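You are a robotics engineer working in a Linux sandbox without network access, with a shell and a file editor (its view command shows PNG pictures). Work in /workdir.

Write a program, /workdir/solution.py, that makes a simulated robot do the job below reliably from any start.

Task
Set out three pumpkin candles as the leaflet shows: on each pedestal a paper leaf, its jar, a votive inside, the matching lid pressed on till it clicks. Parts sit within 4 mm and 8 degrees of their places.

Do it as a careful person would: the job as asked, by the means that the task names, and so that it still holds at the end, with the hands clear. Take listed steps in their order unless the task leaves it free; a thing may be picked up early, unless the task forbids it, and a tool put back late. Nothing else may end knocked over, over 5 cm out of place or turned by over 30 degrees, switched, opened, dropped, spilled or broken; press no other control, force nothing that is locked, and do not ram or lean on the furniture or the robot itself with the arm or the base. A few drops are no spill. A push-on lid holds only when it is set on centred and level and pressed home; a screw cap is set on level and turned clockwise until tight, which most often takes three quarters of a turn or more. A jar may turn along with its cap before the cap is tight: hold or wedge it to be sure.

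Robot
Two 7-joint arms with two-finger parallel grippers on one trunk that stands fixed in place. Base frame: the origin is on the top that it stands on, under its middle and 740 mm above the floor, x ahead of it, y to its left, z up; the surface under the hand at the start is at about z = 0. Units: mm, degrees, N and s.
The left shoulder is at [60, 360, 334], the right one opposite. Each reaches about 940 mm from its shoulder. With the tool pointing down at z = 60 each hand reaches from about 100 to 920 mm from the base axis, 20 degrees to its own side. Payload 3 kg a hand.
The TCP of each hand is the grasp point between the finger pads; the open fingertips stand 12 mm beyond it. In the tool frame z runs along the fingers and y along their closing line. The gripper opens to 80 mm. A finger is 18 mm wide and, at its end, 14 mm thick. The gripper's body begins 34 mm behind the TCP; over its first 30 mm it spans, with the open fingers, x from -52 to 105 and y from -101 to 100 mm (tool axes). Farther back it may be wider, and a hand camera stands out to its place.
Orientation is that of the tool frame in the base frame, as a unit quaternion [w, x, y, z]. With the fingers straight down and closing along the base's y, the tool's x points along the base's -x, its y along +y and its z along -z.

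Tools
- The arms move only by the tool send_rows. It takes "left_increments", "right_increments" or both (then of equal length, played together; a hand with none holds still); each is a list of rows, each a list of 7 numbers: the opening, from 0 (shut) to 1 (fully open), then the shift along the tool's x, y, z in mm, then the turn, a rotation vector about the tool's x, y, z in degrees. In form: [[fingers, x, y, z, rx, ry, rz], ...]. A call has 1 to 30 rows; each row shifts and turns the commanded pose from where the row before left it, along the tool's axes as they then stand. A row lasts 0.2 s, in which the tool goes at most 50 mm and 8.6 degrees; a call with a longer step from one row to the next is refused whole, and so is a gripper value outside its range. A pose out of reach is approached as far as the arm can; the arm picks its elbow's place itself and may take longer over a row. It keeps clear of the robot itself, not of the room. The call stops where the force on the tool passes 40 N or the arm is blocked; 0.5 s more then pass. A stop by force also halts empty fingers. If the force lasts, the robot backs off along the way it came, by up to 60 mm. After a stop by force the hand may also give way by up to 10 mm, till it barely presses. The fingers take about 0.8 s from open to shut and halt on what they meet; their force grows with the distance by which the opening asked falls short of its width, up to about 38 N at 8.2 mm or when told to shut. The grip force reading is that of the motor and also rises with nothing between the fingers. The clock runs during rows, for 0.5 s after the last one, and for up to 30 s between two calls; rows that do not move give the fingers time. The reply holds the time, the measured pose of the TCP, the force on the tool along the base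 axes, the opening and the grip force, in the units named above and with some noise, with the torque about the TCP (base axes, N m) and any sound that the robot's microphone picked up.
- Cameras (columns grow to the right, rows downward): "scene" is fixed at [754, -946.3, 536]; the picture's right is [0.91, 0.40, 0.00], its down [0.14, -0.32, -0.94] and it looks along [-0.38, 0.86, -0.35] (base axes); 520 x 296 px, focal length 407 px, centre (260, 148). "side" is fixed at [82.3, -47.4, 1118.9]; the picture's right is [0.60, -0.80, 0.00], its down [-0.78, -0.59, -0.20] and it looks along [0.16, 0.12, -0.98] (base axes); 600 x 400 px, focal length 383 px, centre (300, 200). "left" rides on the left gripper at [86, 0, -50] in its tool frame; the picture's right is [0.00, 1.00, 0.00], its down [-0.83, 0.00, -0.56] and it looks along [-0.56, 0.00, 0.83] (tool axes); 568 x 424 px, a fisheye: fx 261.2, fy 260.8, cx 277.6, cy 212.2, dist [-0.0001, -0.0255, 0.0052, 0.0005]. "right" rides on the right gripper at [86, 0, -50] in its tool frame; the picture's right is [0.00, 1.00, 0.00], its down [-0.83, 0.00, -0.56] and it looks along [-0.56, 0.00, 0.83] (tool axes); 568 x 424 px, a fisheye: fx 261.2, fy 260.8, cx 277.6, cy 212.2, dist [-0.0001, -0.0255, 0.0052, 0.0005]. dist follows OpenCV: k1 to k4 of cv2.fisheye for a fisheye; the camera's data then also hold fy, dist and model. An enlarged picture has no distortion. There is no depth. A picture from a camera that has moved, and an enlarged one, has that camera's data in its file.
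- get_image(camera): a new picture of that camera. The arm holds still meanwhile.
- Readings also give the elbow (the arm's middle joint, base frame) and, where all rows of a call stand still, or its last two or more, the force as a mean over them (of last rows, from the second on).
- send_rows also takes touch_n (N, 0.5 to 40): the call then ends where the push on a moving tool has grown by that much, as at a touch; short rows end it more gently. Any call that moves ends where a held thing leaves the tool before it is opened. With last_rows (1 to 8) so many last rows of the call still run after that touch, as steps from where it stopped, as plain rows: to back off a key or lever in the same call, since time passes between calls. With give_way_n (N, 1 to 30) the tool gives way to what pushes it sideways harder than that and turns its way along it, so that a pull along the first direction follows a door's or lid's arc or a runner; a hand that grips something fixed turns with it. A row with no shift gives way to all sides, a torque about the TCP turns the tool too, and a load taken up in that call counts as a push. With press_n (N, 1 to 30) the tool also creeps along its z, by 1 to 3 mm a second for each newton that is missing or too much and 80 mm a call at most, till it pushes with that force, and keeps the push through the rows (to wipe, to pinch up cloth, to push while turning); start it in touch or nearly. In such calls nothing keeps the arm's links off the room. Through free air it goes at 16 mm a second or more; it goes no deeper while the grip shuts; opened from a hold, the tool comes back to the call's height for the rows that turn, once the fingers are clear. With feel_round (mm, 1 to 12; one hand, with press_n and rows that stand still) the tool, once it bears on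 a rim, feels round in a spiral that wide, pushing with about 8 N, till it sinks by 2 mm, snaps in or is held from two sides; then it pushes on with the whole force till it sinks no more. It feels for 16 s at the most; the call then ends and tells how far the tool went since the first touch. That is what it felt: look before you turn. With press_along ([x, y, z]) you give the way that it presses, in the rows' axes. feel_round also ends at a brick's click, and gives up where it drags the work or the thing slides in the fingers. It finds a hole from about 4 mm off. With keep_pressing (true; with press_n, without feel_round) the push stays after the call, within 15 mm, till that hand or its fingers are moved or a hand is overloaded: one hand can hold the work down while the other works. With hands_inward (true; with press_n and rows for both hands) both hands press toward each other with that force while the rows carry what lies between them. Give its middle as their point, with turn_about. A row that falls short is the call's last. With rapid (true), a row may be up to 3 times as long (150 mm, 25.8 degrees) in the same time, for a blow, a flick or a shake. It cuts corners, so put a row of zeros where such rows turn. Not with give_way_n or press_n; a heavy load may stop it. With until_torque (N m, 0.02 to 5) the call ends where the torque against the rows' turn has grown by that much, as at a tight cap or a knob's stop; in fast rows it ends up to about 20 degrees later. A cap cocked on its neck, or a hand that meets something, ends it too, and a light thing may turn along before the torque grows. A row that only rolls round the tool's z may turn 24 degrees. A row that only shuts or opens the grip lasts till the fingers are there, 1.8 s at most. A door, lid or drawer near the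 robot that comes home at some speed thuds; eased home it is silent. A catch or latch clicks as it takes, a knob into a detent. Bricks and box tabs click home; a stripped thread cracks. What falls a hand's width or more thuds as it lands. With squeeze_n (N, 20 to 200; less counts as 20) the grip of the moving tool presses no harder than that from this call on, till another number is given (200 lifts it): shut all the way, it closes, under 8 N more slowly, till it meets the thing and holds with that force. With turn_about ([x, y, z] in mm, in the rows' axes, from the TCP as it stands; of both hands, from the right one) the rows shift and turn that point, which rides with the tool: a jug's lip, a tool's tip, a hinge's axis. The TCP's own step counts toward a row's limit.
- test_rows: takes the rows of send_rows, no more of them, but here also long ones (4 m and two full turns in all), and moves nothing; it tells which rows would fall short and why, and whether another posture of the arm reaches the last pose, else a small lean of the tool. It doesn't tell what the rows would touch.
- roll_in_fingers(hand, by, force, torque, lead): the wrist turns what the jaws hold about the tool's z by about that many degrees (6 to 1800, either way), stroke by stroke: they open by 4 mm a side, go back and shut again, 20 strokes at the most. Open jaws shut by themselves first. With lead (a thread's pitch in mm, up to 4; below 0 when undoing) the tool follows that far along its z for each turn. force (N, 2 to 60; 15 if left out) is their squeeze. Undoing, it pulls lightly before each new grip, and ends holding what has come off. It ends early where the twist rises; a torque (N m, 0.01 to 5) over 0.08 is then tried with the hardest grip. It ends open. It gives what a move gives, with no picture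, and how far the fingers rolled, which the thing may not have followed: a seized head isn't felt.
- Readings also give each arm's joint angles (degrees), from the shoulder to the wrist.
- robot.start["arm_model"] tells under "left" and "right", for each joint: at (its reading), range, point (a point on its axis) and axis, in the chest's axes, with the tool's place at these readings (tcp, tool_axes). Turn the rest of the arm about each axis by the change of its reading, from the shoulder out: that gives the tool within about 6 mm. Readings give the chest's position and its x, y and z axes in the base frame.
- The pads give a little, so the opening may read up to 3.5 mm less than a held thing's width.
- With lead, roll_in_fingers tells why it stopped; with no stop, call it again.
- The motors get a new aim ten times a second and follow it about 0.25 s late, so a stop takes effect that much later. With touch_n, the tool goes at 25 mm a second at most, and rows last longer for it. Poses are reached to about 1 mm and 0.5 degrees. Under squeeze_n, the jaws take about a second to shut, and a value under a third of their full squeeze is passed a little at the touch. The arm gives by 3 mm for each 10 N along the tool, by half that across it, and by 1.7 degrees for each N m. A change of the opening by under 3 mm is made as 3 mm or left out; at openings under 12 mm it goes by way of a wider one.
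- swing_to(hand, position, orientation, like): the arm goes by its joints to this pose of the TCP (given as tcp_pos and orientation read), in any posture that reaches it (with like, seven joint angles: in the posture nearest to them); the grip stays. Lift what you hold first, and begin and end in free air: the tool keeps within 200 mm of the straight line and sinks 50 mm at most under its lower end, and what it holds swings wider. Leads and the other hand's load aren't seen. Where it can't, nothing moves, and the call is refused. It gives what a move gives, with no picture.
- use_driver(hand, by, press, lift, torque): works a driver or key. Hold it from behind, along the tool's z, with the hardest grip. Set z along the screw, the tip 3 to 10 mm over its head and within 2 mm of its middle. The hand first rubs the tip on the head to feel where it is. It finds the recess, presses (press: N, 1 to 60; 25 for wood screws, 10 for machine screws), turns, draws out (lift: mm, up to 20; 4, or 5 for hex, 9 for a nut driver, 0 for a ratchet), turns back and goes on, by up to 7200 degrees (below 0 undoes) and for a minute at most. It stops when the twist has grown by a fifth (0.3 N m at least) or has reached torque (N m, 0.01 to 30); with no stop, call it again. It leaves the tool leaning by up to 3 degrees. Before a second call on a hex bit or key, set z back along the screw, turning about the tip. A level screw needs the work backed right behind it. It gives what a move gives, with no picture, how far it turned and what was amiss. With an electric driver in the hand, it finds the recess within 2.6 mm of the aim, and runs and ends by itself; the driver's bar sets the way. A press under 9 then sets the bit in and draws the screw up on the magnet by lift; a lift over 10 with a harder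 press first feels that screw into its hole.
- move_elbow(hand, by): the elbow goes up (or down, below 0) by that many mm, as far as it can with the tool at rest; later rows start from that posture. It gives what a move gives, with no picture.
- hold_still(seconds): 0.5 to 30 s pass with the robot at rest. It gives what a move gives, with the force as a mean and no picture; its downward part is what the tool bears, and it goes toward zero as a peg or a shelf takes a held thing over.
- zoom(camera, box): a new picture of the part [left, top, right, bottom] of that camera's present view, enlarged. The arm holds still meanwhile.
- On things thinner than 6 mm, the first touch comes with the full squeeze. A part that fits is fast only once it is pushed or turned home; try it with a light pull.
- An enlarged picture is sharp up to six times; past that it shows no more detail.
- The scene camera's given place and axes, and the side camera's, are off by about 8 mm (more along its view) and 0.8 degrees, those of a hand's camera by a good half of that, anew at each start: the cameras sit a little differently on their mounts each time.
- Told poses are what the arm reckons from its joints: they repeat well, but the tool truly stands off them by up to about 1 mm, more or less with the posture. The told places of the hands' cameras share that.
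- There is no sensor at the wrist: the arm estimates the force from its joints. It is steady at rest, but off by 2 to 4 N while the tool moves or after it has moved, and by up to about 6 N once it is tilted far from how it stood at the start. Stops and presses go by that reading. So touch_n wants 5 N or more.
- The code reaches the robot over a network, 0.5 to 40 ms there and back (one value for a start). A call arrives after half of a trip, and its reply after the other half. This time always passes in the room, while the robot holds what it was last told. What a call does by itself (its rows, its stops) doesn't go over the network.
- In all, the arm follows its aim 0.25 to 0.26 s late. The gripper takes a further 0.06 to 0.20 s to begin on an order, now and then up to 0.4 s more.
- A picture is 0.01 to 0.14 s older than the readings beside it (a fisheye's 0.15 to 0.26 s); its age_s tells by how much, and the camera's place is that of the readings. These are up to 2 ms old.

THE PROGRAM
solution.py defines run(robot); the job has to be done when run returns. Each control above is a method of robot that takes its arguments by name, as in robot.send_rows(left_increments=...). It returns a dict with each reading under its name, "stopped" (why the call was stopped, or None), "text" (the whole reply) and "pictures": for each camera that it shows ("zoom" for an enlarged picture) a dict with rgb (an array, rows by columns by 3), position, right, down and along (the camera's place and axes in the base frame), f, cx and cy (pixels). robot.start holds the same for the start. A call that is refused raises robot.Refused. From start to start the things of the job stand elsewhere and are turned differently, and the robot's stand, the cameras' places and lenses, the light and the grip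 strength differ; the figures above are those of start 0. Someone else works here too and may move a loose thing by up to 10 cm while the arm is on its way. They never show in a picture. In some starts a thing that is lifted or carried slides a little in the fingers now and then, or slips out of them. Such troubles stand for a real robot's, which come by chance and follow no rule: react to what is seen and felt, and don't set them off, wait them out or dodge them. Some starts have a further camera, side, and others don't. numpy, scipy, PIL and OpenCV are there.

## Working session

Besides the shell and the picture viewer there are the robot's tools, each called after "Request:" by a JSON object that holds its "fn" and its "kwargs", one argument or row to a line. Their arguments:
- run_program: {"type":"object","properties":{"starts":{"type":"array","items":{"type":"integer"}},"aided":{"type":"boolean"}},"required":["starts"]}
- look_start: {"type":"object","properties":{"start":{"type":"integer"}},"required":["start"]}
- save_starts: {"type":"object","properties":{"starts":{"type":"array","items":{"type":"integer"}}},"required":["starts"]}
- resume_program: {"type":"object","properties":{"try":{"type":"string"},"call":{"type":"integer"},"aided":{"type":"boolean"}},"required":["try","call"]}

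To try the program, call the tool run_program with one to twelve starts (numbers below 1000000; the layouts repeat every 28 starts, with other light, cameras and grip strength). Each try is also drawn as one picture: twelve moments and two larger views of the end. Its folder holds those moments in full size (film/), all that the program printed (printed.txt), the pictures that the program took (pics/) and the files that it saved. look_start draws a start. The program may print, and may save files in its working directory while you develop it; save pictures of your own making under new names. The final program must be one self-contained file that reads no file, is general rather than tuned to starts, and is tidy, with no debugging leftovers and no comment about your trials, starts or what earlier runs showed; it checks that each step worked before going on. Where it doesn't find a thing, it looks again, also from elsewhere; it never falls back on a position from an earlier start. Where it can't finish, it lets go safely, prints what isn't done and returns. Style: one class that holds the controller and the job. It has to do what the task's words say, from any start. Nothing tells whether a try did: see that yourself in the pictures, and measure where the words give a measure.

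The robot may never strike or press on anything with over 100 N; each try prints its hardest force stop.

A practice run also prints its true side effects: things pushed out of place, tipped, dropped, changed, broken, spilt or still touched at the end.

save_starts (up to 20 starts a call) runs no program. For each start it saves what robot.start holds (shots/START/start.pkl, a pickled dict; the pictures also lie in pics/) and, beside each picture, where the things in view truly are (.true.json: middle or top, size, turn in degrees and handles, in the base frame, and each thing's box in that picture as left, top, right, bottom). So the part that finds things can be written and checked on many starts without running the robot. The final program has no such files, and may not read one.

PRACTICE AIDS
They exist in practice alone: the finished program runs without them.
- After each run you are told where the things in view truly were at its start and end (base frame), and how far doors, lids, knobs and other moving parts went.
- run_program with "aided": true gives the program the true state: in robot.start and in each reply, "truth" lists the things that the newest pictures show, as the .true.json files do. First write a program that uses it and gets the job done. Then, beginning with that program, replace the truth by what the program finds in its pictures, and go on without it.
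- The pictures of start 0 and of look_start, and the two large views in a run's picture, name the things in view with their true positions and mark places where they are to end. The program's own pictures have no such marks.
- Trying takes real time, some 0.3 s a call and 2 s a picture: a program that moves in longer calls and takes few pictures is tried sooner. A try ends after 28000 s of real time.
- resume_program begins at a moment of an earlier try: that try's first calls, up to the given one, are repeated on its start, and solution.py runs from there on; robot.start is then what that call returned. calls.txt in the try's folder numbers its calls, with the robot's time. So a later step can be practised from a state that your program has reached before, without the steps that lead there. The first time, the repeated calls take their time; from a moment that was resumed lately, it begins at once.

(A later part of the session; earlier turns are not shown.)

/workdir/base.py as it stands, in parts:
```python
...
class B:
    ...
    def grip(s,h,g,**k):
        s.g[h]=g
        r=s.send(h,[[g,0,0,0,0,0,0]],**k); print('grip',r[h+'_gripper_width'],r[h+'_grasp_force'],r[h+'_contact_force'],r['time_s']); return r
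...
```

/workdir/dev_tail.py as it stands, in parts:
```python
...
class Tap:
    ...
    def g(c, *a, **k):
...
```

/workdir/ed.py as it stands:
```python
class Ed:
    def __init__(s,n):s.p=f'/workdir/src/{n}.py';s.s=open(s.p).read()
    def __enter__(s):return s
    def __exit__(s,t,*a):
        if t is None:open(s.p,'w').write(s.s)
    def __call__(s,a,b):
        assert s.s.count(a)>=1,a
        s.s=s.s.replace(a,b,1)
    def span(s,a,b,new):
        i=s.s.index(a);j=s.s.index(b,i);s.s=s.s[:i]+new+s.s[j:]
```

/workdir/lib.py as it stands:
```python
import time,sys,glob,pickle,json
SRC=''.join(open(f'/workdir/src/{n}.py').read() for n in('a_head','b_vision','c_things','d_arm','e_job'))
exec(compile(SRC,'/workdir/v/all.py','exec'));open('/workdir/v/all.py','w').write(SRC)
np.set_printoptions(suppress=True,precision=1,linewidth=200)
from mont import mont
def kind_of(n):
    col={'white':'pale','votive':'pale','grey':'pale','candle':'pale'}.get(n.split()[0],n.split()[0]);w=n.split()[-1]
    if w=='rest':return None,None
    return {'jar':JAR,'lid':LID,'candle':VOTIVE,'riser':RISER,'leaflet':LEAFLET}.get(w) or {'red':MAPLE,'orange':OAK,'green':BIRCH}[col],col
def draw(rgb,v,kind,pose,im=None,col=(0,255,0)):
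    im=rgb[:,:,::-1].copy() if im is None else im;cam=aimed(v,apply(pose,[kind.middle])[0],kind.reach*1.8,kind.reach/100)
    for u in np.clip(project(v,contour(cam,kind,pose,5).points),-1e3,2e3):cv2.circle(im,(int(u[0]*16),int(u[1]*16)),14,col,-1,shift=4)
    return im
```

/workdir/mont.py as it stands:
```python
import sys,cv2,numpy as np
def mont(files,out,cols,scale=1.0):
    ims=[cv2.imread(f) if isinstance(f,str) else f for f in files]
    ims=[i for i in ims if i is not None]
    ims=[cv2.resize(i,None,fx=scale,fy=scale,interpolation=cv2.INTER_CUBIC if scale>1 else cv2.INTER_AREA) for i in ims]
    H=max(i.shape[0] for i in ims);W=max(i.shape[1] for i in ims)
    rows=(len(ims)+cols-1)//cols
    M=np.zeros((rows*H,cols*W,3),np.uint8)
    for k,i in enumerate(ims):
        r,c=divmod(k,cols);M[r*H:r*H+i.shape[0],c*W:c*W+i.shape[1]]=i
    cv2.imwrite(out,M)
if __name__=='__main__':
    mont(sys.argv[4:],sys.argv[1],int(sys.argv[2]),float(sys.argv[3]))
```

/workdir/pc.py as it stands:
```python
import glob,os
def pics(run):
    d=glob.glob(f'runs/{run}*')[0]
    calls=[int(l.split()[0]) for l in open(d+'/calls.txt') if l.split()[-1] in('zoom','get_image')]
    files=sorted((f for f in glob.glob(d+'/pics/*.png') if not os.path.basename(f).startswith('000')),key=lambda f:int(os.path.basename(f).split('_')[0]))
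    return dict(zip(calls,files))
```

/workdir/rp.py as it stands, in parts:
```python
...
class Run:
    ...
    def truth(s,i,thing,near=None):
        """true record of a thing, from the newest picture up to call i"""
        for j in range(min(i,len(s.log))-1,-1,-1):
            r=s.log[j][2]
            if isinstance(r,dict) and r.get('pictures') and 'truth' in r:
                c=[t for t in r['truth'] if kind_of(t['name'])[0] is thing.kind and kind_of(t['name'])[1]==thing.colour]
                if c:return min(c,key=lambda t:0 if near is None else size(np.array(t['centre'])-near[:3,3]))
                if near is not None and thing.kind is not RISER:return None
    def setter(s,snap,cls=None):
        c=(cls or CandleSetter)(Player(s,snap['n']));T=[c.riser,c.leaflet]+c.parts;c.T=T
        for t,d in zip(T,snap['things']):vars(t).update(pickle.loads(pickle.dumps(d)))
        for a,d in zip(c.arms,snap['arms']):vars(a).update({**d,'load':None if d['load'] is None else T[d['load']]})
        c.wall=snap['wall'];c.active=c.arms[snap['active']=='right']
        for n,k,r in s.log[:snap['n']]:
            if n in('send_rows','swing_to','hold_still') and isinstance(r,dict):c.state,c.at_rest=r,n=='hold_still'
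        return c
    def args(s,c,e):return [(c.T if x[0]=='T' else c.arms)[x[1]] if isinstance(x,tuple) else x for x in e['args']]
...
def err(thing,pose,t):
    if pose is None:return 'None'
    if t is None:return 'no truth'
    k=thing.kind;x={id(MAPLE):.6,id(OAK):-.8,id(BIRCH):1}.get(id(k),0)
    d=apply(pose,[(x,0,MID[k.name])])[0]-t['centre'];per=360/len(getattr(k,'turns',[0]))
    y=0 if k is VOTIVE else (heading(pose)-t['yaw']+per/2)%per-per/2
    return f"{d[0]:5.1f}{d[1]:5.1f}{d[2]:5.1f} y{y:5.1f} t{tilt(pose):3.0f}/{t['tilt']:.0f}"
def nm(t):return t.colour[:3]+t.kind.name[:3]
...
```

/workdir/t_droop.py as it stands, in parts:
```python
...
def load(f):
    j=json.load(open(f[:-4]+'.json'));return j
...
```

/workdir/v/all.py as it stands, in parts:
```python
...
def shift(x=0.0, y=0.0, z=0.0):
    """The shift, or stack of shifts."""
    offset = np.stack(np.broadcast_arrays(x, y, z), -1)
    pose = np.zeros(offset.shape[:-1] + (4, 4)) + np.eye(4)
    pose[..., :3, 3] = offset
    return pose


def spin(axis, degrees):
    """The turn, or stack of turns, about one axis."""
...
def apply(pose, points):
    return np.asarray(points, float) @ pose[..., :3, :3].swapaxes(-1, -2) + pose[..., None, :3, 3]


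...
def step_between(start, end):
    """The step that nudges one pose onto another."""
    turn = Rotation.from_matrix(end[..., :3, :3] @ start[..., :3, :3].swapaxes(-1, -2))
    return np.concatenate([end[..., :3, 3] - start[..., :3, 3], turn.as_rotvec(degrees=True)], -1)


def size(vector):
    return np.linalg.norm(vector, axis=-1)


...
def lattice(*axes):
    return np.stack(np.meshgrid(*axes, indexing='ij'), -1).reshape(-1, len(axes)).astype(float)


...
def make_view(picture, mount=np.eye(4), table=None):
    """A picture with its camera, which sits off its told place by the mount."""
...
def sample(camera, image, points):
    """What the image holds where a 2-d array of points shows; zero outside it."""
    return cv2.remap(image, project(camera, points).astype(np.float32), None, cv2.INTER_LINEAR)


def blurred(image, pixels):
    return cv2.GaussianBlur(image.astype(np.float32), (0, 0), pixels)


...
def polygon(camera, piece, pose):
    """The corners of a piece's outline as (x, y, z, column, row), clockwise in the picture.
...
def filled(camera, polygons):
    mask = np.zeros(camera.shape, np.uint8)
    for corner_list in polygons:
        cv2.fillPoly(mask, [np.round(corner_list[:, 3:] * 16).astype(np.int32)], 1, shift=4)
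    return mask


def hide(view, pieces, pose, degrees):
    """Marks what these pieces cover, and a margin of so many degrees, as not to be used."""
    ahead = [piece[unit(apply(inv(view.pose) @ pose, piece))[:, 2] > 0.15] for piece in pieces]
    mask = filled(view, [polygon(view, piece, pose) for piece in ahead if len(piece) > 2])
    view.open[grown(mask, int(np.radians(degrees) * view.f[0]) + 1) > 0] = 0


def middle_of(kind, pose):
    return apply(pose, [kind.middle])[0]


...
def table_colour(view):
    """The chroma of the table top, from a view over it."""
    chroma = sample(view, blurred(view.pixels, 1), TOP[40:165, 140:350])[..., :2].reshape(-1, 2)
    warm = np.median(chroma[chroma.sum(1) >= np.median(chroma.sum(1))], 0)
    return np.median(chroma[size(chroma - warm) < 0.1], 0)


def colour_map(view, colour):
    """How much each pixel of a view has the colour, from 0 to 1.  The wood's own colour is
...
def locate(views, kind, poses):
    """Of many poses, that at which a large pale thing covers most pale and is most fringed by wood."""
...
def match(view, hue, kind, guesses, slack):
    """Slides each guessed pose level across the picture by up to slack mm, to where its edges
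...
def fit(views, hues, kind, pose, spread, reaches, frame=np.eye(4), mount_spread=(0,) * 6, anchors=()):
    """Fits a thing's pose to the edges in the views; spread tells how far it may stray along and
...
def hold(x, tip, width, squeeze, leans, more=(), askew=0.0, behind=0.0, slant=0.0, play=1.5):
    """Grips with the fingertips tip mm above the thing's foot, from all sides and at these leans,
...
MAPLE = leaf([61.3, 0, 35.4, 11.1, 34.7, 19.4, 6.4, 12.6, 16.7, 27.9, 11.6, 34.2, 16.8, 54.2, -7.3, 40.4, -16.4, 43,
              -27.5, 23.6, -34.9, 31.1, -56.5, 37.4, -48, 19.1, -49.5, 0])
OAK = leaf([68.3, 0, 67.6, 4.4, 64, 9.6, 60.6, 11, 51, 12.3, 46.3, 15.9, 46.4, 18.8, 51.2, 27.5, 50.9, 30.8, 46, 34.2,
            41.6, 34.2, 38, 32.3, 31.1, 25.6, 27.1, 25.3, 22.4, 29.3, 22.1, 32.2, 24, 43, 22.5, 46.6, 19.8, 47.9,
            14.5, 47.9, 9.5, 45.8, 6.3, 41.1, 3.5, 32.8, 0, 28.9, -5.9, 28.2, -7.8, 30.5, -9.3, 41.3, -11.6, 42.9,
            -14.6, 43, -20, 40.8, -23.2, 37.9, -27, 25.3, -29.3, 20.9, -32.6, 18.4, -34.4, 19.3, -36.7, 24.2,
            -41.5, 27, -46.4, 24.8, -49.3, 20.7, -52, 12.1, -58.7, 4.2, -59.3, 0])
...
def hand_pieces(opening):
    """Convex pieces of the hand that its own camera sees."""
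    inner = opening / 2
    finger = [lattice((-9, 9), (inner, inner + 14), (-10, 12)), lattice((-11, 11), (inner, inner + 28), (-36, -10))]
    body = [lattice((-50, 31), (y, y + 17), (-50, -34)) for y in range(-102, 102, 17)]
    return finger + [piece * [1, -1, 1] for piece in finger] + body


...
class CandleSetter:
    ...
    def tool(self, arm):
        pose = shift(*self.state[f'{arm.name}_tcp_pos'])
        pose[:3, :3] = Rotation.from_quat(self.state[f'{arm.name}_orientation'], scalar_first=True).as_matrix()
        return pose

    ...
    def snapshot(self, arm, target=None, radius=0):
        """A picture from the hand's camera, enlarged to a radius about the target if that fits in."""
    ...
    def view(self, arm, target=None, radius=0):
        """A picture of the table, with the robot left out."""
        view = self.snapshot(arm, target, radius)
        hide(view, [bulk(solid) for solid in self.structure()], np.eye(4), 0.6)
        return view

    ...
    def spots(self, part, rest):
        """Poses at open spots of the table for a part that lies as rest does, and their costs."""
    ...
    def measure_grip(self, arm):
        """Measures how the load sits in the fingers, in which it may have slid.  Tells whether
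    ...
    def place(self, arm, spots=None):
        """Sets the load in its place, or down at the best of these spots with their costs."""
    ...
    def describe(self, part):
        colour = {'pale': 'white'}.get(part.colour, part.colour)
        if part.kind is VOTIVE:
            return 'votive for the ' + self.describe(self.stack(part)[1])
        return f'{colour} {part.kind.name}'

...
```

Request:
{"fn": "run_program", "kwargs": {
  "starts": [1302,1316],
  "aided": true
}}

```text
start 1302: the program ran to its end; ended at 308 s after 236 calls; force stops 0; side effects: none; picture: runs/038_start1302/film.png
truly, at the start (base frame, mm): grey candle riser middle [347.0, 95.0, 38.0], turned -91.0 degrees; red maple paper leaf middle [583.0, 434.0, 27.0], turned -135.0 degrees; white pumpkin jar middle [135.0, 11.0, 24.0], turned 164.0 degrees; votive candle middle [400.0, -216.0, 19.0], turned 36.0 degrees; orange oak paper leaf middle [195.0, 260.0, 14.0], turned -119.0 degrees; blue pumpkin jar middle [472.0, 0.0, 24.0], turned -134.0 degrees; votive candle middle [177.0, -202.0, 19.0], turned 56.0 degrees; green birch paper leaf middle [415.0, 426.0, 30.0], turned -102.0 degrees; orange pumpkin jar middle [233.0, -78.0, 24.0], turned -60.0 degrees; votive candle middle [236.0, 114.0, 19.0], turned 104.0 degrees; white jar lid middle [77.0, -97.0, 25.0], turned 178.0 degrees; blue jar lid middle [390.0, -333.0, 25.0], turned -97.0 degrees; orange jar lid middle [389.0, -142.0, 25.0], turned 104.0 degrees; candle leaflet middle [667.0, 54.0, 133.0], turned -94.0 degrees
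truly, at the end (base frame, mm): grey candle riser middle [347.0, 95.0, 38.0], turned -91.0 degrees; red maple paper leaf middle [583.0, 434.0, 27.0], turned -135.0 degrees; white pumpkin jar middle [135.0, 11.0, 24.0], turned 164.0 degrees; votive candle middle [399.0, -217.0, 19.0], turned 36.0 degrees; orange oak paper leaf middle [195.0, 260.0, 14.0], turned -119.0 degrees; blue pumpkin jar middle [472.0, 0.0, 24.0], turned -134.0 degrees; votive candle middle [177.0, -202.0, 19.0], turned 56.0 degrees; green birch paper leaf middle [415.0, 426.0, 30.0], turned -102.0 degrees; orange pumpkin jar middle [233.0, -78.0, 24.0], turned -60.0 degrees; votive candle middle [236.0, 114.0, 19.0], turned 104.0 degrees; white jar lid middle [596.0, -358.0, 25.0], turned 41.0 degrees; blue jar lid middle [435.0, -429.0, 25.0], turned -73.0 degrees; orange jar lid middle [159.0, 580.0, 25.0], turned 13.0 degrees
laid white lid 85 ([270.0, -328.0, 18.0], 114)
 seen [ 266. -333.   14.] 122 ([270.0, -328.0, 18.0], 114)
 seen [ 596. -358.   20.] 0 ([596.0, -358.0, 25.0], 0)
laid orange lid 84 ([453.0, -172.0, 12.0], 130)
 seen [ 457. -173.   14.] 127 ([453.0, -172.0, 12.0], 130)
 seen [158. 580.  20.] 0 ([159.0, 580.0, 25.0], 0)
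laid blue lid 85 ([419.0, -464.0, 12.0], 129)
 seen [ 416. -467.   15.] 128 ([419.0, -464.0, 12.0], 129)
 seen [ 436. -429.   20.] 0 ([435.0, -429.0, 25.0], 0)

start 1316: the program ran to its end; ended at 340 s after 257 calls; force stops 0; side effects: none; picture: runs/038_start1316/film.png
truly, at the start (base frame, mm): grey candle riser middle [307.0, 115.0, 38.0], turned -82.0 degrees; red maple paper leaf middle [457.0, 587.0, 25.0], turned 130.0 degrees; white pumpkin jar middle [160.0, 246.0, 24.0], turned 56.0 degrees; votive candle middle [123.0, 124.0, 19.0], turned 7.0 degrees; orange oak paper leaf middle [89.0, 584.0, 23.0], turned 135.0 degrees; blue pumpkin jar middle [526.0, -145.0, 24.0], turned 133.0 degrees; votive candle middle [156.0, -117.0, 19.0], turned -82.0 degrees; green birch paper leaf middle [210.0, 399.0, 14.0], turned -90.0 degrees; orange pumpkin jar middle [431.0, 440.0, 24.0], turned 61.0 degrees; votive candle middle [296.0, -121.0, 19.0], turned 30.0 degrees; white jar lid middle [491.0, 211.0, 25.0], turned 132.0 degrees; blue jar lid middle [628.0, -141.0, 25.0], turned 16.0 degrees; orange jar lid middle [473.0, -10.0, 25.0], turned 5.0 degrees; candle leaflet middle [660.0, 176.0, 133.0], turned -94.0 degrees
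truly, at the end (base frame, mm): grey candle riser middle [307.0, 115.0, 38.0], turned -82.0 degrees; red maple paper leaf middle [457.0, 587.0, 25.0], turned 130.0 degrees; white pumpkin jar middle [160.0, 246.0, 24.0], turned 56.0 degrees; votive candle middle [123.0, 124.0, 19.0], turned 7.0 degrees; orange oak paper leaf middle [89.0, 584.0, 23.0], turned 135.0 degrees; blue pumpkin jar middle [526.0, -145.0, 24.0], turned 133.0 degrees; votive candle middle [156.0, -117.0, 19.0], turned -82.0 degrees; green birch paper leaf middle [210.0, 399.0, 14.0], turned -90.0 degrees; orange pumpkin jar middle [431.0, 440.0, 24.0], turned 61.0 degrees; votive candle middle [296.0, -121.0, 19.0], turned 30.0 degrees; white jar lid middle [306.0, -298.0, 25.0], turned 20.0 degrees; blue jar lid middle [644.0, -248.0, 25.0], turned -77.0 degrees; orange jar lid middle [528.0, -339.0, 25.0], turned -59.0 degrees
laid white lid 85 ([473.0, -357.0, 12.0], 130)
 seen [ 469. -355.   15.] 129 ([473.0, -357.0, 12.0], 130)
 seen [ 305. -297.   20.] 0 ([306.0, -298.0, 25.0], 0)
laid orange lid 84 ([630.0, -345.0, 12.0], 130)
 seen [ 628. -341.   14.] 129 ([630.0, -345.0, 12.0], 130)
 seen [ 527. -338.   20.] 0 ([528.0, -339.0, 25.0], 0)
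laid blue lid 85 ([388.0, -253.0, 12.0], 130)
 seen [ 391. -251.   12.] 128 ([388.0, -253.0, 12.0], 130)
 seen [ 394. -204.   15.] 130 ([392.0, -208.0, 12.0], 129)
 seen [ 643. -248.   20.] 0 ([644.0, -248.0, 25.0], 0)
```

```bash
cd /workdir && python - <<'E'
from pc import pics
import cv2
from mont import mont
ims=[]
for run,c in(('033_start1269',99),('033_start1240',121)):
    P=pics(run);ks=[k for k in sorted(P) if k>=c][:4];print(ks)
    ims+=[cv2.imread(P[k]) for k in ks]
mont(ims,'v/a.png',4)
E
sed -n 85,135p runs/033_start1269/calls.txt | tr '\n' ';'; cat runs/033_start1240/printed.txt
```

```text
[99, 107, 111, 120]
[121, 122, 128, 137]
85 122.7 s zoom;86 123.0 s test_rows;87 125.8 s send_rows;88 127.3 s send_rows;89 128.2 s send_rows;90 129.9 s send_rows;91 132.2 s send_rows;92 134.6 s swing_to;93 135.6 s send_rows;94 136.5 s send_rows;95 137.4 s send_rows;96 138.6 s send_rows;97 139.7 s send_rows;98 140.8 s hold_still;99 140.8 s get_image;100 142.8 s swing_to;101 143.6 s send_rows;102 144.3 s send_rows;103 145.1 s send_rows;104 145.8 s send_rows;105 146.5 s send_rows;106 147.6 s hold_still;107 147.6 s get_image;108 150.3 s swing_to;109 152.4 s swing_to;110 153.4 s hold_still;111 153.5 s get_image;112 154.1 s test_rows;113 157.0 s send_rows;114 158.7 s send_rows;115 160.3 s send_rows;116 161.7 s swing_to;117 163.4 s swing_to;118 165.2 s swing_to;119 166.2 s hold_still;120 166.3 s get_image;121 166.9 s test_rows;122 169.8 s send_rows;123 171.6 s send_rows;124 173.1 s send_rows;125 175.5 s swing_to;126 177.9 s swing_to;127 180.6 s swing_to;128 181.7 s hold_still;129 181.7 s get_image;130 182.3 s test_rows;131 186.0 s send_rows;132 187.7 s send_rows;133 189.2 s send_rows;134 190.3 s swing_to;135 192.4 s swing_to;orange leaf: it is not held as it should be
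orange leaf: it is not held as it should be
orange leaf: the hand met something on its way down
orange leaf: the hand met something on its way down
orange leaf: the hand met something on its way down
orange leaf: the hand met something on its way down
All three candles are set out.
```

View /workdir/v/a.png

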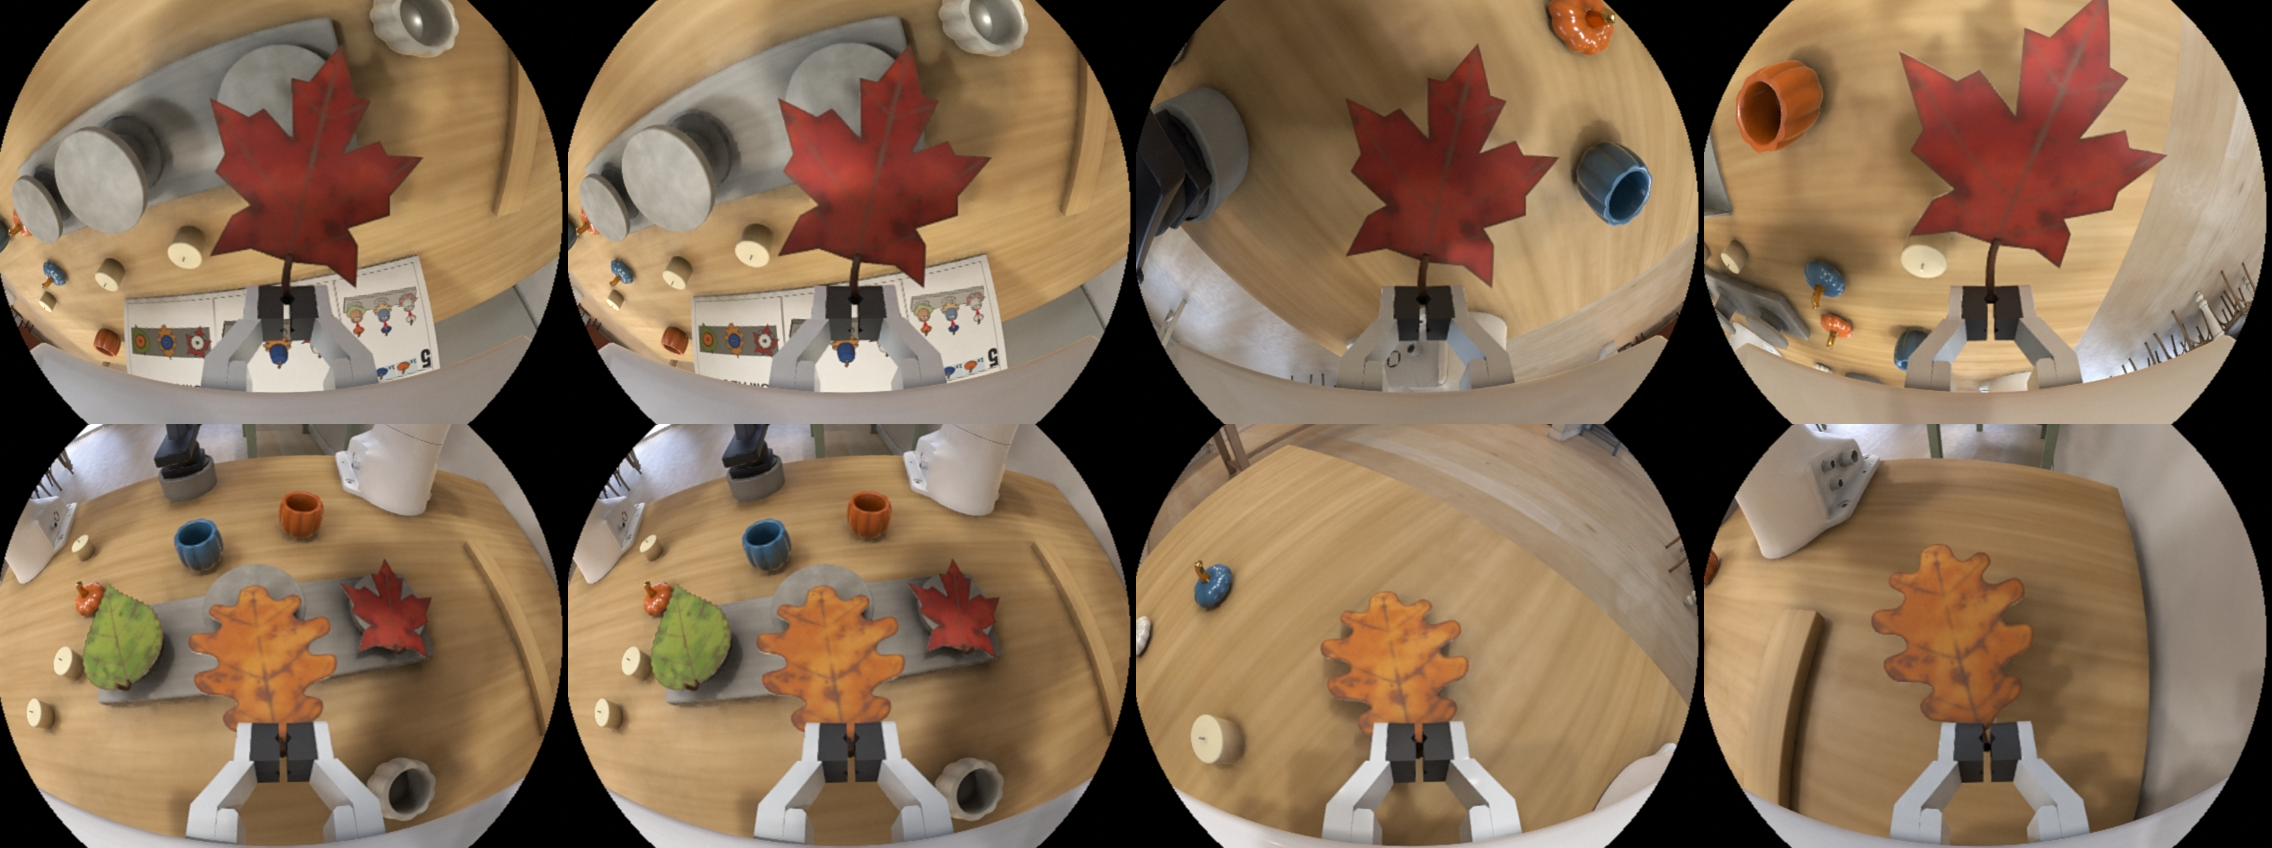

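```bash
cd /workdir && cat > t_swung.py <<'E'
from rp import *
from pc import pics
def overlap(view,hue,kind,pose):
    return (filled(view,[polygon(view,p,pose) for p in sum(kind.layers,[])])*view.open*(hue-0.5)).sum()
def search(view,hue,kind,tool,grip):
    swung=[tool@spin(Y,a)@spin(Z,b)@inv(grip) for a in range(-60,61,6) for b in(-20,-10,0,10,20)]
    swung.sort(key=lambda p:-overlap(view,hue,kind,p))
    F=[fit([view],[hue],kind,p,(5,1,5,12,12,12),kind.reaches,tool) for p in swung[:4]]
    return max(F,key=lambda f:f.evidence),F
if __name__=='__main__':
  ims=[]
  for run,c,kind,col in(('033_start1269',99,MAPLE,'red'),('033_start1240',121,OAK,'orange')):
    P=pics(run)
    for k in [k for k in sorted(P) if k>=c][1:7]:
        j=json.load(open(P[k][:-4]+'.json'));rgb=cv2.imread(P[k])[:,:,::-1]
        if k==[k for k in sorted(P) if k>=c][1]:print(j.keys())
        pic={**j,'rgb':rgb,'position':j.get('position',j.get('pos'))}
        v=make_view(pic);v.table=np.array([.24,.33]);ch=v.pixels[...,:2].reshape(-1,2)
        v.table=np.median(v.pixels[20:60,250:330,:2].reshape(-1,2),0) if 0 else v.table
        eye=shift(86,0,-50);eye[:3,:3]=np.array([[0,1,0],[-.829,0,-.559],[-.559,0,.829]]).T;tool=v.told@inv(eye)
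        hide(v,hand_pieces(3.5),tool,.8);hue=colour_map(v,col);G=kind.hold.sets[0];g=G.grips[(G.stance==0)&(G.yaw==180)][0]
        f,F=search(v,hue,kind,tool,g)
        print(run,k,[(round(x.quality,2),round(x.evidence)) for x in F],step_between(inv(g),inv(tool)@f.pose)[3:],apply(inv(tool)@f.pose,[g[:3,3]]))
        ims.append(draw(rgb,v,kind,f.pose))
  mont(ims,'v/a.png',4)
E
python t_swung.py
```

```text
dict_keys(['position', 'right', 'down', 'along', 'f', 'cx', 'cy', 'fy', 'dist', 'model', 'age_s'])
033_start1269 107 [(np.float64(0.34), -5), (np.float64(0.29), -29), (np.float64(0.3), -23), (np.float64(0.34), -6)] [ -2.9 -30.8  19.5] [[ 3.   1.  -0.6]]
033_start1269 111 [(np.float64(0.29), -29), (np.float64(0.25), -50), (np.float64(0.29), -30), (np.float64(0.44), 48)] [-2.2 -7.5 16.6] [[-7.4  3.  18. ]]
033_start1269 120 [(np.float64(0.92), 320), (np.float64(0.92), 319), (np.float64(0.31), -18), (np.float64(0.54), 97)] [ 0.9  2.7 17.7] [[ 1.2  3.6 17.4]]
033_start1269 129 [(np.float64(0.43), 43), (np.float64(0.93), 328), (np.float64(0.34), -4), (np.float64(0.38), 17)] [ 1.   1.9 17.5] [[ 1.2  3.6 17.3]]
033_start1269 137 [(np.float64(0.93), 327), (np.float64(0.48), 66), (np.float64(0.31), -19), (np.float64(0.4), 24)] [ 0.6  1.5 17.4] [[ 1.1  3.6 17.5]]
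033_start1269 147 [(np.float64(0.19), -344), (np.float64(0.35), -2), (np.float64(0.23), -50), (np.float64(0.22), -109)] [10.2 42.2 17.7] [[-0.2  1.4  0.6]]
dict_keys(['position', 'right', 'down', 'along', 'f', 'cx', 'cy', 'fy', 'dist', 'model', 'age_s'])
033_start1240 122 [(np.float64(0.3), -20), (np.float64(0.25), -39), (np.float64(0.32), -10), (np.float64(0.36), 6)] [  2.6 -54.1  -1.5] [[ 0.5  3.7 -0. ]]
033_start1240 128 [(np.float64(0.18), -66), (np.float64(0.23), -46), (np.float64(0.19), -61), (np.float64(0.13), -87)] [  8.8 -62.9 -16.4] [[ 4.2 -2.7 -2.3]]
033_start1240 137 [(np.float64(0.47), 46), (np.float64(0.38), 10), (np.float64(0.22), -52), (np.float64(0.19), -65)] [  8.5 -63.9 -16.5] [[6.1 7.5 0.9]]
033_start1240 148 [(np.float64(0.45), 41), (np.float64(0.28), -28), (np.float64(0.41), 26), (np.float64(0.29), -24)] [ 12.5 -52.  -16.4] [[ 2.4 11.7  4.6]]
033_start1240 157 [(np.float64(0.61), 109), (np.float64(0.52), 70), (np.float64(0.38), 12), (np.float64(0.26), -35)] [  8.6 -49.8 -14. ] [[-2.7  6.2  5.9]]
033_start1240 167 [(np.float64(0.17), -20), (np.float64(0.17), -15), (np.float64(0.23), -9), (np.float64(0.3), -3)] [ 8.7 55.4 19.5] [[-2.8 -1.  -3.1]]
```

```bash
cd /workdir && cat > t_swung.py <<'E'
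from rp import *
from pc import pics
def loc(view,hue,kind,poses,a=.88,b=1.12):
    blade=kind.layers[-1][0];t=blurred((hue-.5)*view.open,2)
    s=sample(view,t,apply(poses,blade*a)).mean(1)-sample(view,t,apply(poses,blade*b)).mean(1)
    return poses[s.argmax()],s.max()
x,z,a,b=lattice(range(-8,9,4),range(-4,21,4),range(-66,67,6),range(-24,25,6)).T
SW=shift(x,0,z)@spin(Y,a)
def search(view,hue,kind,tool,grip):
    p,s=loc(view,hue,kind,tool@SW@inv(grip)@shift(grip[0,3])@spin(Z,b)@shift(-grip[0,3]))
    f=fit([view],[hue],kind,p,(5,2,5,12,12,12),kind.reaches,tool)
    return f,s
if __name__=='__main__':
  ims=[]
  for run,c,kind,col in(('033_start1269',99,MAPLE,'red'),('033_start1240',121,OAK,'orange')):
    P=pics(run)
    for k in [k for k in sorted(P) if k>=c][1:6]:
        j=json.load(open(P[k][:-4]+'.json'));rgb=cv2.imread(P[k])[:,:,::-1]
        v=make_view({**j,'rgb':rgb})
        if k==[k for k in sorted(P) if k>=c][1]:
            f0=P[min(P)];tab=table_colour(make_view({**json.load(open(f0[:-4]+'.json')),'rgb':cv2.imread(f0)[:,:,::-1]}))
        v.table=tab
        eye=shift(86,0,-50);eye[:3,:3]=np.array([[0,1,0],[-.829,0,-.559],[-.559,0,.829]]).T;tool=v.told@inv(eye)
        hide(v,hand_pieces(3.5),tool,.8);hue=colour_map(v,col);G=kind.hold.sets[0];g=G.grips[(G.stance==0)&(G.yaw==180)][0]
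        t=time.time();f,s=search(v,hue,kind,tool,g)
        print(run,k,round(s,2),round(f.quality,2),step_between(inv(g),inv(tool)@f.pose)[3:],apply(inv(tool)@f.pose,[g[:3,3]]),round(time.time()-t,2))
        ims.append(draw(rgb,v,kind,f.pose))
  mont(ims,'v/a.png',5)
E
python t_swung.py
```

```text
033_start1269 107 0.62 0.93 [ -2.5 -25.   13.7] [[-0.9  3.6 17.5]] 0.11
033_start1269 111 0.62 0.94 [ -2.5 -25.2  13.7] [[-0.7  3.6 17.3]] 0.11
033_start1269 120 0.54 0.92 [ 0.9  2.7 17.7] [[ 1.1  3.6 17.5]] 0.1
033_start1269 129 0.54 0.93 [ 1.   2.  17.5] [[ 1.2  3.6 17.3]] 0.1
033_start1269 137 0.53 0.93 [ 0.6  1.5 17.4] [[ 1.1  3.6 17.5]] 0.11
033_start1240 122 0.25 0.3 [  3.  -64.6  -8.3] [[-11.7   1.1   2.8]] 0.21
033_start1240 128 0.25 0.2 [  7.5 -68.5 -12. ] [[-5.8  1.9 -1.8]] 0.19
033_start1240 137 0.56 0.93 [  7.6 -58.8 -14.1] [[-7.2  1.7  8.4]] 0.19
033_start1240 148 0.58 0.92 [  6.7 -47.9 -14.3] [[-6.6  1.3  8.2]] 0.19
033_start1240 157 0.65 0.94 [  5.4 -48.1 -13.6] [[-6.2  1.6  7.8]] 0.2
```

```bash
cd /workdir && python - <<'E'
from ed import Ed
with Ed('b_vision') as r:
    r.span('def locate(views, kind, poses):','def match(','''def locate(views, kind, colour, poses):
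    """Of many poses, that at which a thing covers most of its colour and is least fringed by it."""
    score = np.zeros(len(poses))
    for view in views:
        hue = blurred((colour_map(view, colour) - 0.5) * view.open, 2)
        for first in range(0, len(poses), 20000):
            batch = slice(first, first + 20000)
            score[batch] += sample(view, hue, apply(poses[batch], kind.inside)).mean(1)
            score[batch] -= sample(view, hue, apply(poses[batch], kind.fringe)).mean(1)
    return poses[score.argmax()]


''')
    r('''def contour(''','''def grounded(kind, pose):
    """The pose raised or lowered until the thing just touches the table."""
    return shift(z=-apply(pose, np.vstack(sum(kind.layers, [])))[:, 2].min()) @ pose


def contour(''')
with Ed('c_things') as r:
    r('''#   solids    what''','''#   inside, fringe    points within it and about it, by which a large or flat thing is located
#   solids    what''')
    r("reaches=(12, 10, 8, 6, 4, 3, 2, 1.5, 1), proof=0.57,","reaches=(12, 10, 8, 6, 4, 3, 2, 1.5, 1), proof=0.57, inside=0.88 * blade, fringe=1.12 * blade,")
    r("# The two large things are found by points that lie inside them and in a fringe about them.\n","")
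    r('''def leaf(half_outline):''','''def sagged(grip):
    """The poses, in the tool's frame, to which a leaf may slide and swing by its stalk."""
    x, z, pitch, yaw = lattice(range(-12, 13, 4), range(-8, 21, 4), range(-72, 73, 6), range(-24, 25, 6)).T
    return shift(x, 0, z) @ spin(Y, pitch) @ inv(grip) @ shift(grip[0, 3]) @ spin(Z, yaw) @ shift(-grip[0, 3])


def leaf(half_outline):''')
with Ed('e_job') as r:
    r("locate(views, kind, poses)","locate(views, kind, thing.colour, poses)")
    r('''        if slid.quality > found.quality + 0.15:
''','''        if kind.name == 'leaf' and slid.quality < 0.7:
            hanging = locate([view], kind, arm.load.colour, tool @ sagged(grip))
            slid = fit([view], [hue], kind, hanging, (5, 2, 5, 12, 12, 12), kind.reaches, tool)
        if slid.quality > found.quality + 0.15:
''')
    r('''        target = targets[best]
        if not self.measure_grip(arm) and spots is None:
            raise RuntimeError('it is not held as it should be')
''','''        target, planned = targets[best], arm.grip
        if not self.measure_grip(arm) and spots is None:
            raise RuntimeError('it is not held as it should be')
        if size(step_between(planned, arm.grip)) > 18:
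            raise RuntimeError('it has slid in the fingers')
''')
    r('''        """Sets the load down where it is meant to go or, failing that, somewhere on the table."""
        for attempt in range(6):
            try:
                return self.place(arm, spots if attempt < 2 else self.spots(arm.load, np.eye(4)))
            except self.SETBACKS as setback:
                if not arm.load:
                    raise
                print(f'{self.describe(arm.load)}: {setback}')
        part, tool = arm.load, self.tool(arm)
''','''        """Sets the load down where it is meant to go or, failing that, somewhere on the table: level
        if the grip allows, else on its edge."""
        part = arm.load
        for attempt, lean in enumerate((0, 0, 0, 0, 0, 18, 18, 36, 36)):
            try:
                return self.place(arm, spots if attempt < 3 else self.spots(part, grounded(part.kind, spin(Y, lean))))
            except self.SETBACKS as setback:
                if not arm.load:
                    raise
                print(f'{self.describe(part)}: {setback}')
        tool = self.tool(arm)
''')
E
cat > t_mg.py <<'E'
"""replay measure_grip of logged runs; compare with the logged result; then with a falsified grip"""
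from rp import *
rng=np.random.default_rng(1)
for d in sorted(sum((glob.glob(f'runs/{a}*') for a in sys.argv[1:]),[])):
    R=Run(d)
    for e in R.events:
        if e['name']!='measure_grip':continue
        c=R.setter(e['before']);arm=R.args(c,e)[0];g0=arm.grip;old=e['after']['arms'][arm.name=='right']['grip']
        ok=c.measure_grip(arm);ch=size(step_between(g0,arm.grip));df=size(step_between(old,arm.grip))
        if df>.5 or ch>12 or not ok:print(d[5:],e['after']['n'],nm(arm.load),ok,'change',round(ch),'diff',round(df,1),err(arm.load,c.tool(arm)@inv(arm.grip),R.truth(e['after']['n'],arm.load,c.tool(arm)@inv(arm.grip))))
        if arm.load.level==0:
            true=arm.grip;c=R.setter(e['before']);arm=R.args(c,e)[0];a=rng.uniform(-55,55);y=rng.uniform(-15,15);z=rng.uniform(-4,15)
            arm.grip=shift(true[0,3])@spin(Z,y)@shift(-true[0,3])@true@spin(Y,a)@shift(z=z)
            ok=c.measure_grip(arm);print('   falsified',nm(arm.load),round(a),round(y),round(z),ok,round(size(step_between(true,arm.grip)),1))
E
(python t_mg.py 030 > v/r1.txt 2>&1 & python t_mg.py 032 034 > v/r2.txt 2>&1; wait); cat v/r1.txt v/r2.txt
```

```text
   falsified redlea 1 14 -1 True 0.0
   falsified grelea 49 -6 4 True 49.8
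   falsified oralea 36 -3 6 True 36.9
   falsified oralea -52 8 6 True 52.9
   falsified redlea -19 9 2 True 0.1
   falsified grelea -5 -11 4 True 17.2
   falsified oralea -33 -7 10 True 0.1
030_start246 67 redlea True change 28 diff 27.8   0.8  0.6  0.5 y  0.2 t 23/23
   falsified redlea -24 0 15 True 0.1
   falsified redlea 51 7 6 True 0.0
   falsified grelea -25 -10 14 True 30.2
   falsified oralea 2 -12 8 True 14.0
   falsified redlea 30 3 13 True 33.4
   falsified grelea -51 1 5 True 13.3
   falsified oralea -48 4 12 True 49.8
   falsified oralea 10 -7 12 True 0.1
   falsified redlea 1 0 10 True 0.0
   falsified grelea -39 10 9 True 40.9
   falsified oralea 32 -9 11 True 34.8
   falsified redlea -34 -13 12 True 0.1
   falsified grelea 40 11 5 True 18.7
   falsified oralea -25 -15 8 True 29.9
   falsified oralea 24 10 1 True 0.2
   falsified redlea 1 14 -1 True 0.1
   falsified grelea 49 -6 4 True 49.8
   falsified oralea 36 -3 6 True 36.7
   falsified oralea -52 8 6 True 52.9
   falsified redlea -19 9 2 True 0.1
   falsified grelea -5 -11 4 True 2.8
   falsified oralea -33 -7 10 True 34.9
   falsified oralea -24 0 15 True 28.2
   falsified redlea 51 7 6 True 0.1
   falsified grelea -25 -10 14 True 22.9
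   falsified oralea 2 -12 8 True 14.0
   falsified oralea 30 3 13 True 0.3
   falsified redlea -51 1 5 True 50.9
   falsified grelea -48 4 12 True 49.8
   falsified oralea 10 -7 12 True 17.3
   falsified oralea 1 0 10 True 0.2
   falsified redlea -39 10 9 True 40.8
   falsified grelea 32 -9 11 True 34.8
   falsified oralea -34 -13 12 True 38.1
   falsified oralea 40 11 5 True 0.0
   falsified redlea -25 -15 8 True 0.3
   falsified grelea 24 10 1 True 21.5
   falsified oralea -31 4 11 True 1.1
   falsified redlea 51 -10 5 True 0.0
   falsified grelea 43 -2 7 True 12.6
   falsified oralea -52 5 13 True 54.2
```

```bash
cd /workdir && cat > t_mg2.py <<'E'
from rp import *
rng=np.random.default_rng(1);ims=[]
for d in sorted(sum((glob.glob(f'runs/{a}*') for a in sys.argv[1:]),[])):
    R=Run(d)
    for e in R.events:
        if e['name']!='measure_grip':continue
        c=R.setter(e['before']);arm=R.args(c,e)[0]
        if arm.load.level:continue
        kind,grip=arm.load.kind,arm.grip
        view=c.snapshot(arm,middle_of(kind,c.tool(arm)@inv(grip)),kind.reach*1.15+8);tool,hue=c.tool(arm),colour_map(view,arm.load.colour)
        f=fit([view],[hue],kind,tool@inv(grip),(2,1,2,5,5,5),(3,2,1.5,1,1),tool)
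        h=fit([view],[hue],kind,locate([view],kind,arm.load.colour,tool@sagged(grip)),(5,2,5,12,12,12),kind.reaches,tool)
        print(d[5:],nm(arm.load),'zoom' if view.dist is None else 'wide','side',int(np.sign(grip[0,0])),f'{f.shown:.2f} {f.quality:.2f} {f.evidence:4.0f} | {h.shown:.2f} {h.quality:.2f} {h.evidence:4.0f} | {size(step_between(f.pose,h.pose)):.1f}')
E
(python t_mg2.py 030 029 > v/r1.txt 2>&1 & python t_mg2.py 032 034 > v/r2.txt 2>&1; wait); cat v/r1.txt v/r2.txt | cut -c5- | sort -k6,6 | awk '{print}' 
```

```text
start224 oralea zoom side -1 0.00 0.00    0 | 0.30 0.42   10 | 98.8
start246 oralea zoom side -1 0.00 0.00    0 | 0.62 0.49   48 | 86.3
start248 oralea zoom side -1 0.00 0.00    0 | 0.40 0.20  -31 | 62.5
start274 oralea wide side -1 0.00 0.00    0 | 0.04 0.30   -1 | 87.3
start211 grelea zoom side -1 0.01 0.00   -1 | 0.38 0.27  -14 | 24.5
start215 oralea zoom side -1 0.01 0.92    4 | 0.49 0.36    3 | 34.9
start247 oralea wide side -1 0.01 0.00   -2 | 0.33 0.22  -23 | 117.9
start251 oralea wide side -1 0.15 0.91   46 | 0.26 0.34   -1 | 61.5
start247 grelea zoom side -1 0.18 0.62   22 | 0.18 0.84   39 | 13.8
start211 oralea wide side -1 0.19 0.43    9 | 0.18 0.89   56 | 11.7
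start216 grelea zoom side -1 0.19 0.68   27 | 0.18 0.72   30 | 7.4
start247 redlea zoom side -1 0.19 0.98   70 | 0.42 0.36    3 | 41.3
start318 oralea wide side -1 0.19 0.93   63 | 0.17 0.63   28 | 9.0
start279 oralea wide side -1 0.21 0.92   67 | 0.33 0.36    2 | 83.9
start262 oralea wide side -1 0.22 0.59   30 | 0.21 0.93   70 | 7.7
start290 oralea wide side -1 0.22 0.51   20 | 0.22 0.85   61 | 10.6
start234 oralea wide side -1 0.25 0.95   85 | 0.25 0.95   86 | 2.3
start206 oralea wide side -1 0.27 0.90   86 | 0.27 0.91   88 | 2.3
start211 oralea wide side 1 0.44 0.83  159 | 0.44 0.82  157 | 0.0
start206 oralea wide side 1 0.50 0.85  175 | 0.50 0.86  175 | 0.0
start234 grelea wide side 1 0.50 0.78  115 | 0.51 0.49   40 | 13.2
start247 oralea wide side 1 0.50 0.87  177 | 0.50 0.86  176 | 0.2
start251 oralea wide side 1 0.51 0.87  184 | 0.51 0.87  184 | 0.0
start274 oralea wide side 1 0.51 0.89  199 | 0.51 0.90  203 | 0.0
start215 grelea wide side 1 0.53 0.83  132 | 0.56 0.52   48 | 12.9
start213 grelea wide side 1 0.54 0.73  108 | 0.55 0.50   42 | 11.8
start262 grelea wide side 1 0.55 0.75  113 | 0.57 0.52   51 | 14.6
start206 grelea wide side 1 0.56 0.76  118 | 0.59 0.52   50 | 9.7
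start213 oralea wide side 1 0.56 0.88  195 | 0.56 0.88  195 | 0.0
start1269 oralea wide side 1 0.57 0.87  195 | 0.57 0.88  199 | 0.2
start205 oralea wide side 1 0.57 0.91  207 | 0.58 0.91  210 | 0.1
start205 grelea wide side 1 0.58 0.65   88 | 0.61 0.50   47 | 12.2
start1240 grelea wide side 1 0.59 0.73  122 | 0.59 0.56   71 | 13.0
start1269 grelea wide side 1 0.59 0.78  130 | 0.58 0.47   37 | 17.2
start224 grelea wide side 1 0.60 0.86  153 | 0.61 0.85  150 | 0.5
start201 grelea wide side 1 0.61 0.85  159 | 0.62 0.85  161 | 0.1
start246 grelea wide side 1 0.61 0.81  151 | 0.65 0.54   65 | 13.6
start251 grelea wide side 1 0.61 0.73  126 | 0.60 0.72  123 | 0.4
start279 grelea wide side 1 0.62 0.79  142 | 0.63 0.78  140 | 0.2
start318 grelea wide side 1 0.62 0.75  128 | 0.65 0.47   38 | 8.7
start216 oralea wide side 1 0.64 0.91  243 | 0.64 0.92  243 | 0.0
start290 grelea wide side 1 0.64 0.77  136 | 0.65 0.52   54 | 9.6
start201 oralea wide side 1 0.65 0.88  226 | 0.65 0.88  225 | 0.1
start228 grelea wide side 1 0.65 0.79  149 | 0.64 0.57   75 | 8.7
start244 grelea wide side 1 0.65 0.80  150 | 0.65 0.54   66 | 12.1
start221 grelea wide side 1 0.66 0.87  177 | 0.65 0.85  172 | 0.3
start234 oralea wide side 1 0.66 0.92  250 | 0.66 0.92  249 | 0.0
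start318 oralea wide side 1 0.66 0.92  246 | 0.66 0.92  246 | 0.1
start215 oralea wide side 1 0.67 0.43   32 | 0.66 0.93  233 | 10.8
start279 oralea wide side 1 0.67 0.90  236 | 0.67 0.90  236 | 0.1
start248 grelea wide side 1 0.68 0.84  168 | 0.67 0.84  166 | 0.3
start251 redlea wide side 1 0.68 0.47   52 | 0.72 0.94  270 | 7.7
start1240 oralea wide side 1 0.69 0.91  220 | 0.69 0.92  226 | 0.6
start211 redlea wide side 1 0.69 0.91  246 | 0.69 0.92  251 | 0.1
start244 oralea wide side 1 0.69 0.92  256 | 0.69 0.92  257 | 0.1
start228 oralea wide side 1 0.70 0.91  252 | 0.71 0.90  251 | 0.1
start234 redlea wide side 1 0.70 0.91  249 | 0.70 0.91  249 | 0.0
start246 redlea wide side 1 0.70 0.44   43 | 0.84 0.91  304 | 44.9
start274 grelea wide side 1 0.70 0.77  153 | 0.71 0.70  124 | 2.1
start290 oralea wide side 1 0.70 0.92  254 | 0.69 0.92  254 | 0.1
start201 redlea wide side 1 0.71 0.92  255 | 0.71 0.91  256 | 0.1
start215 redlea wide side 1 0.71 0.93  259 | 0.72 0.93  263 | 0.0
start216 redlea wide side 1 0.71 0.94  263 | 0.71 0.94  263 | 0.0
start244 redlea wide side 1 0.71 0.92  258 | 0.72 0.92  260 | 0.1
start246 redlea wide side 1 0.71 0.91  255 | 0.71 0.91  255 | 0.0
start213 redlea wide side 1 0.72 0.89  247 | 0.72 0.90  253 | 0.0
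start221 oralea wide side 1 0.72 0.45   46 | 0.72 0.89  245 | 8.0
start262 oralea wide side 1 0.72 0.92  265 | 0.72 0.92  265 | 0.1
start262 redlea wide side 1 0.72 0.93  257 | 0.73 0.92  256 | 0.0
start1269 redlea wide side 1 0.74 0.92  265 | 0.74 0.92  265 | 0.0
start279 redlea wide side 1 0.75 0.92  275 | 0.75 0.91  275 | 0.1
start206 redlea wide side 1 0.76 0.93  274 | 0.77 0.94  277 | 0.4
start205 redlea wide side 1 0.77 0.93  282 | 0.77 0.93  283 | 0.1
start224 redlea wide side 1 0.77 0.94  287 | 0.77 0.94  287 | 0.0
start274 redlea wide side 1 0.77 0.94  281 | 0.77 0.94  281 | 0.0
start1240 redlea wide side 1 0.78 0.91  282 | 0.79 0.92  289 | 0.3
start221 redlea wide side 1 0.78 0.91  276 | 0.78 0.91  276 | 0.1
start215 redlea wide side 1 0.79 0.88  261 | 0.79 0.90  268 | 0.1
start228 redlea wide side 1 0.79 0.94  293 | 0.79 0.94  292 | 0.1
start318 redlea wide side 1 0.79 0.94  283 | 0.79 0.94  283 | 0.0
start248 redlea wide side 1 0.80 0.92  284 | 0.80 0.92  284 | 0.1
start290 redlea wide side 1 0.80 0.92  279 | 0.80 0.92  280 | 0.1
```

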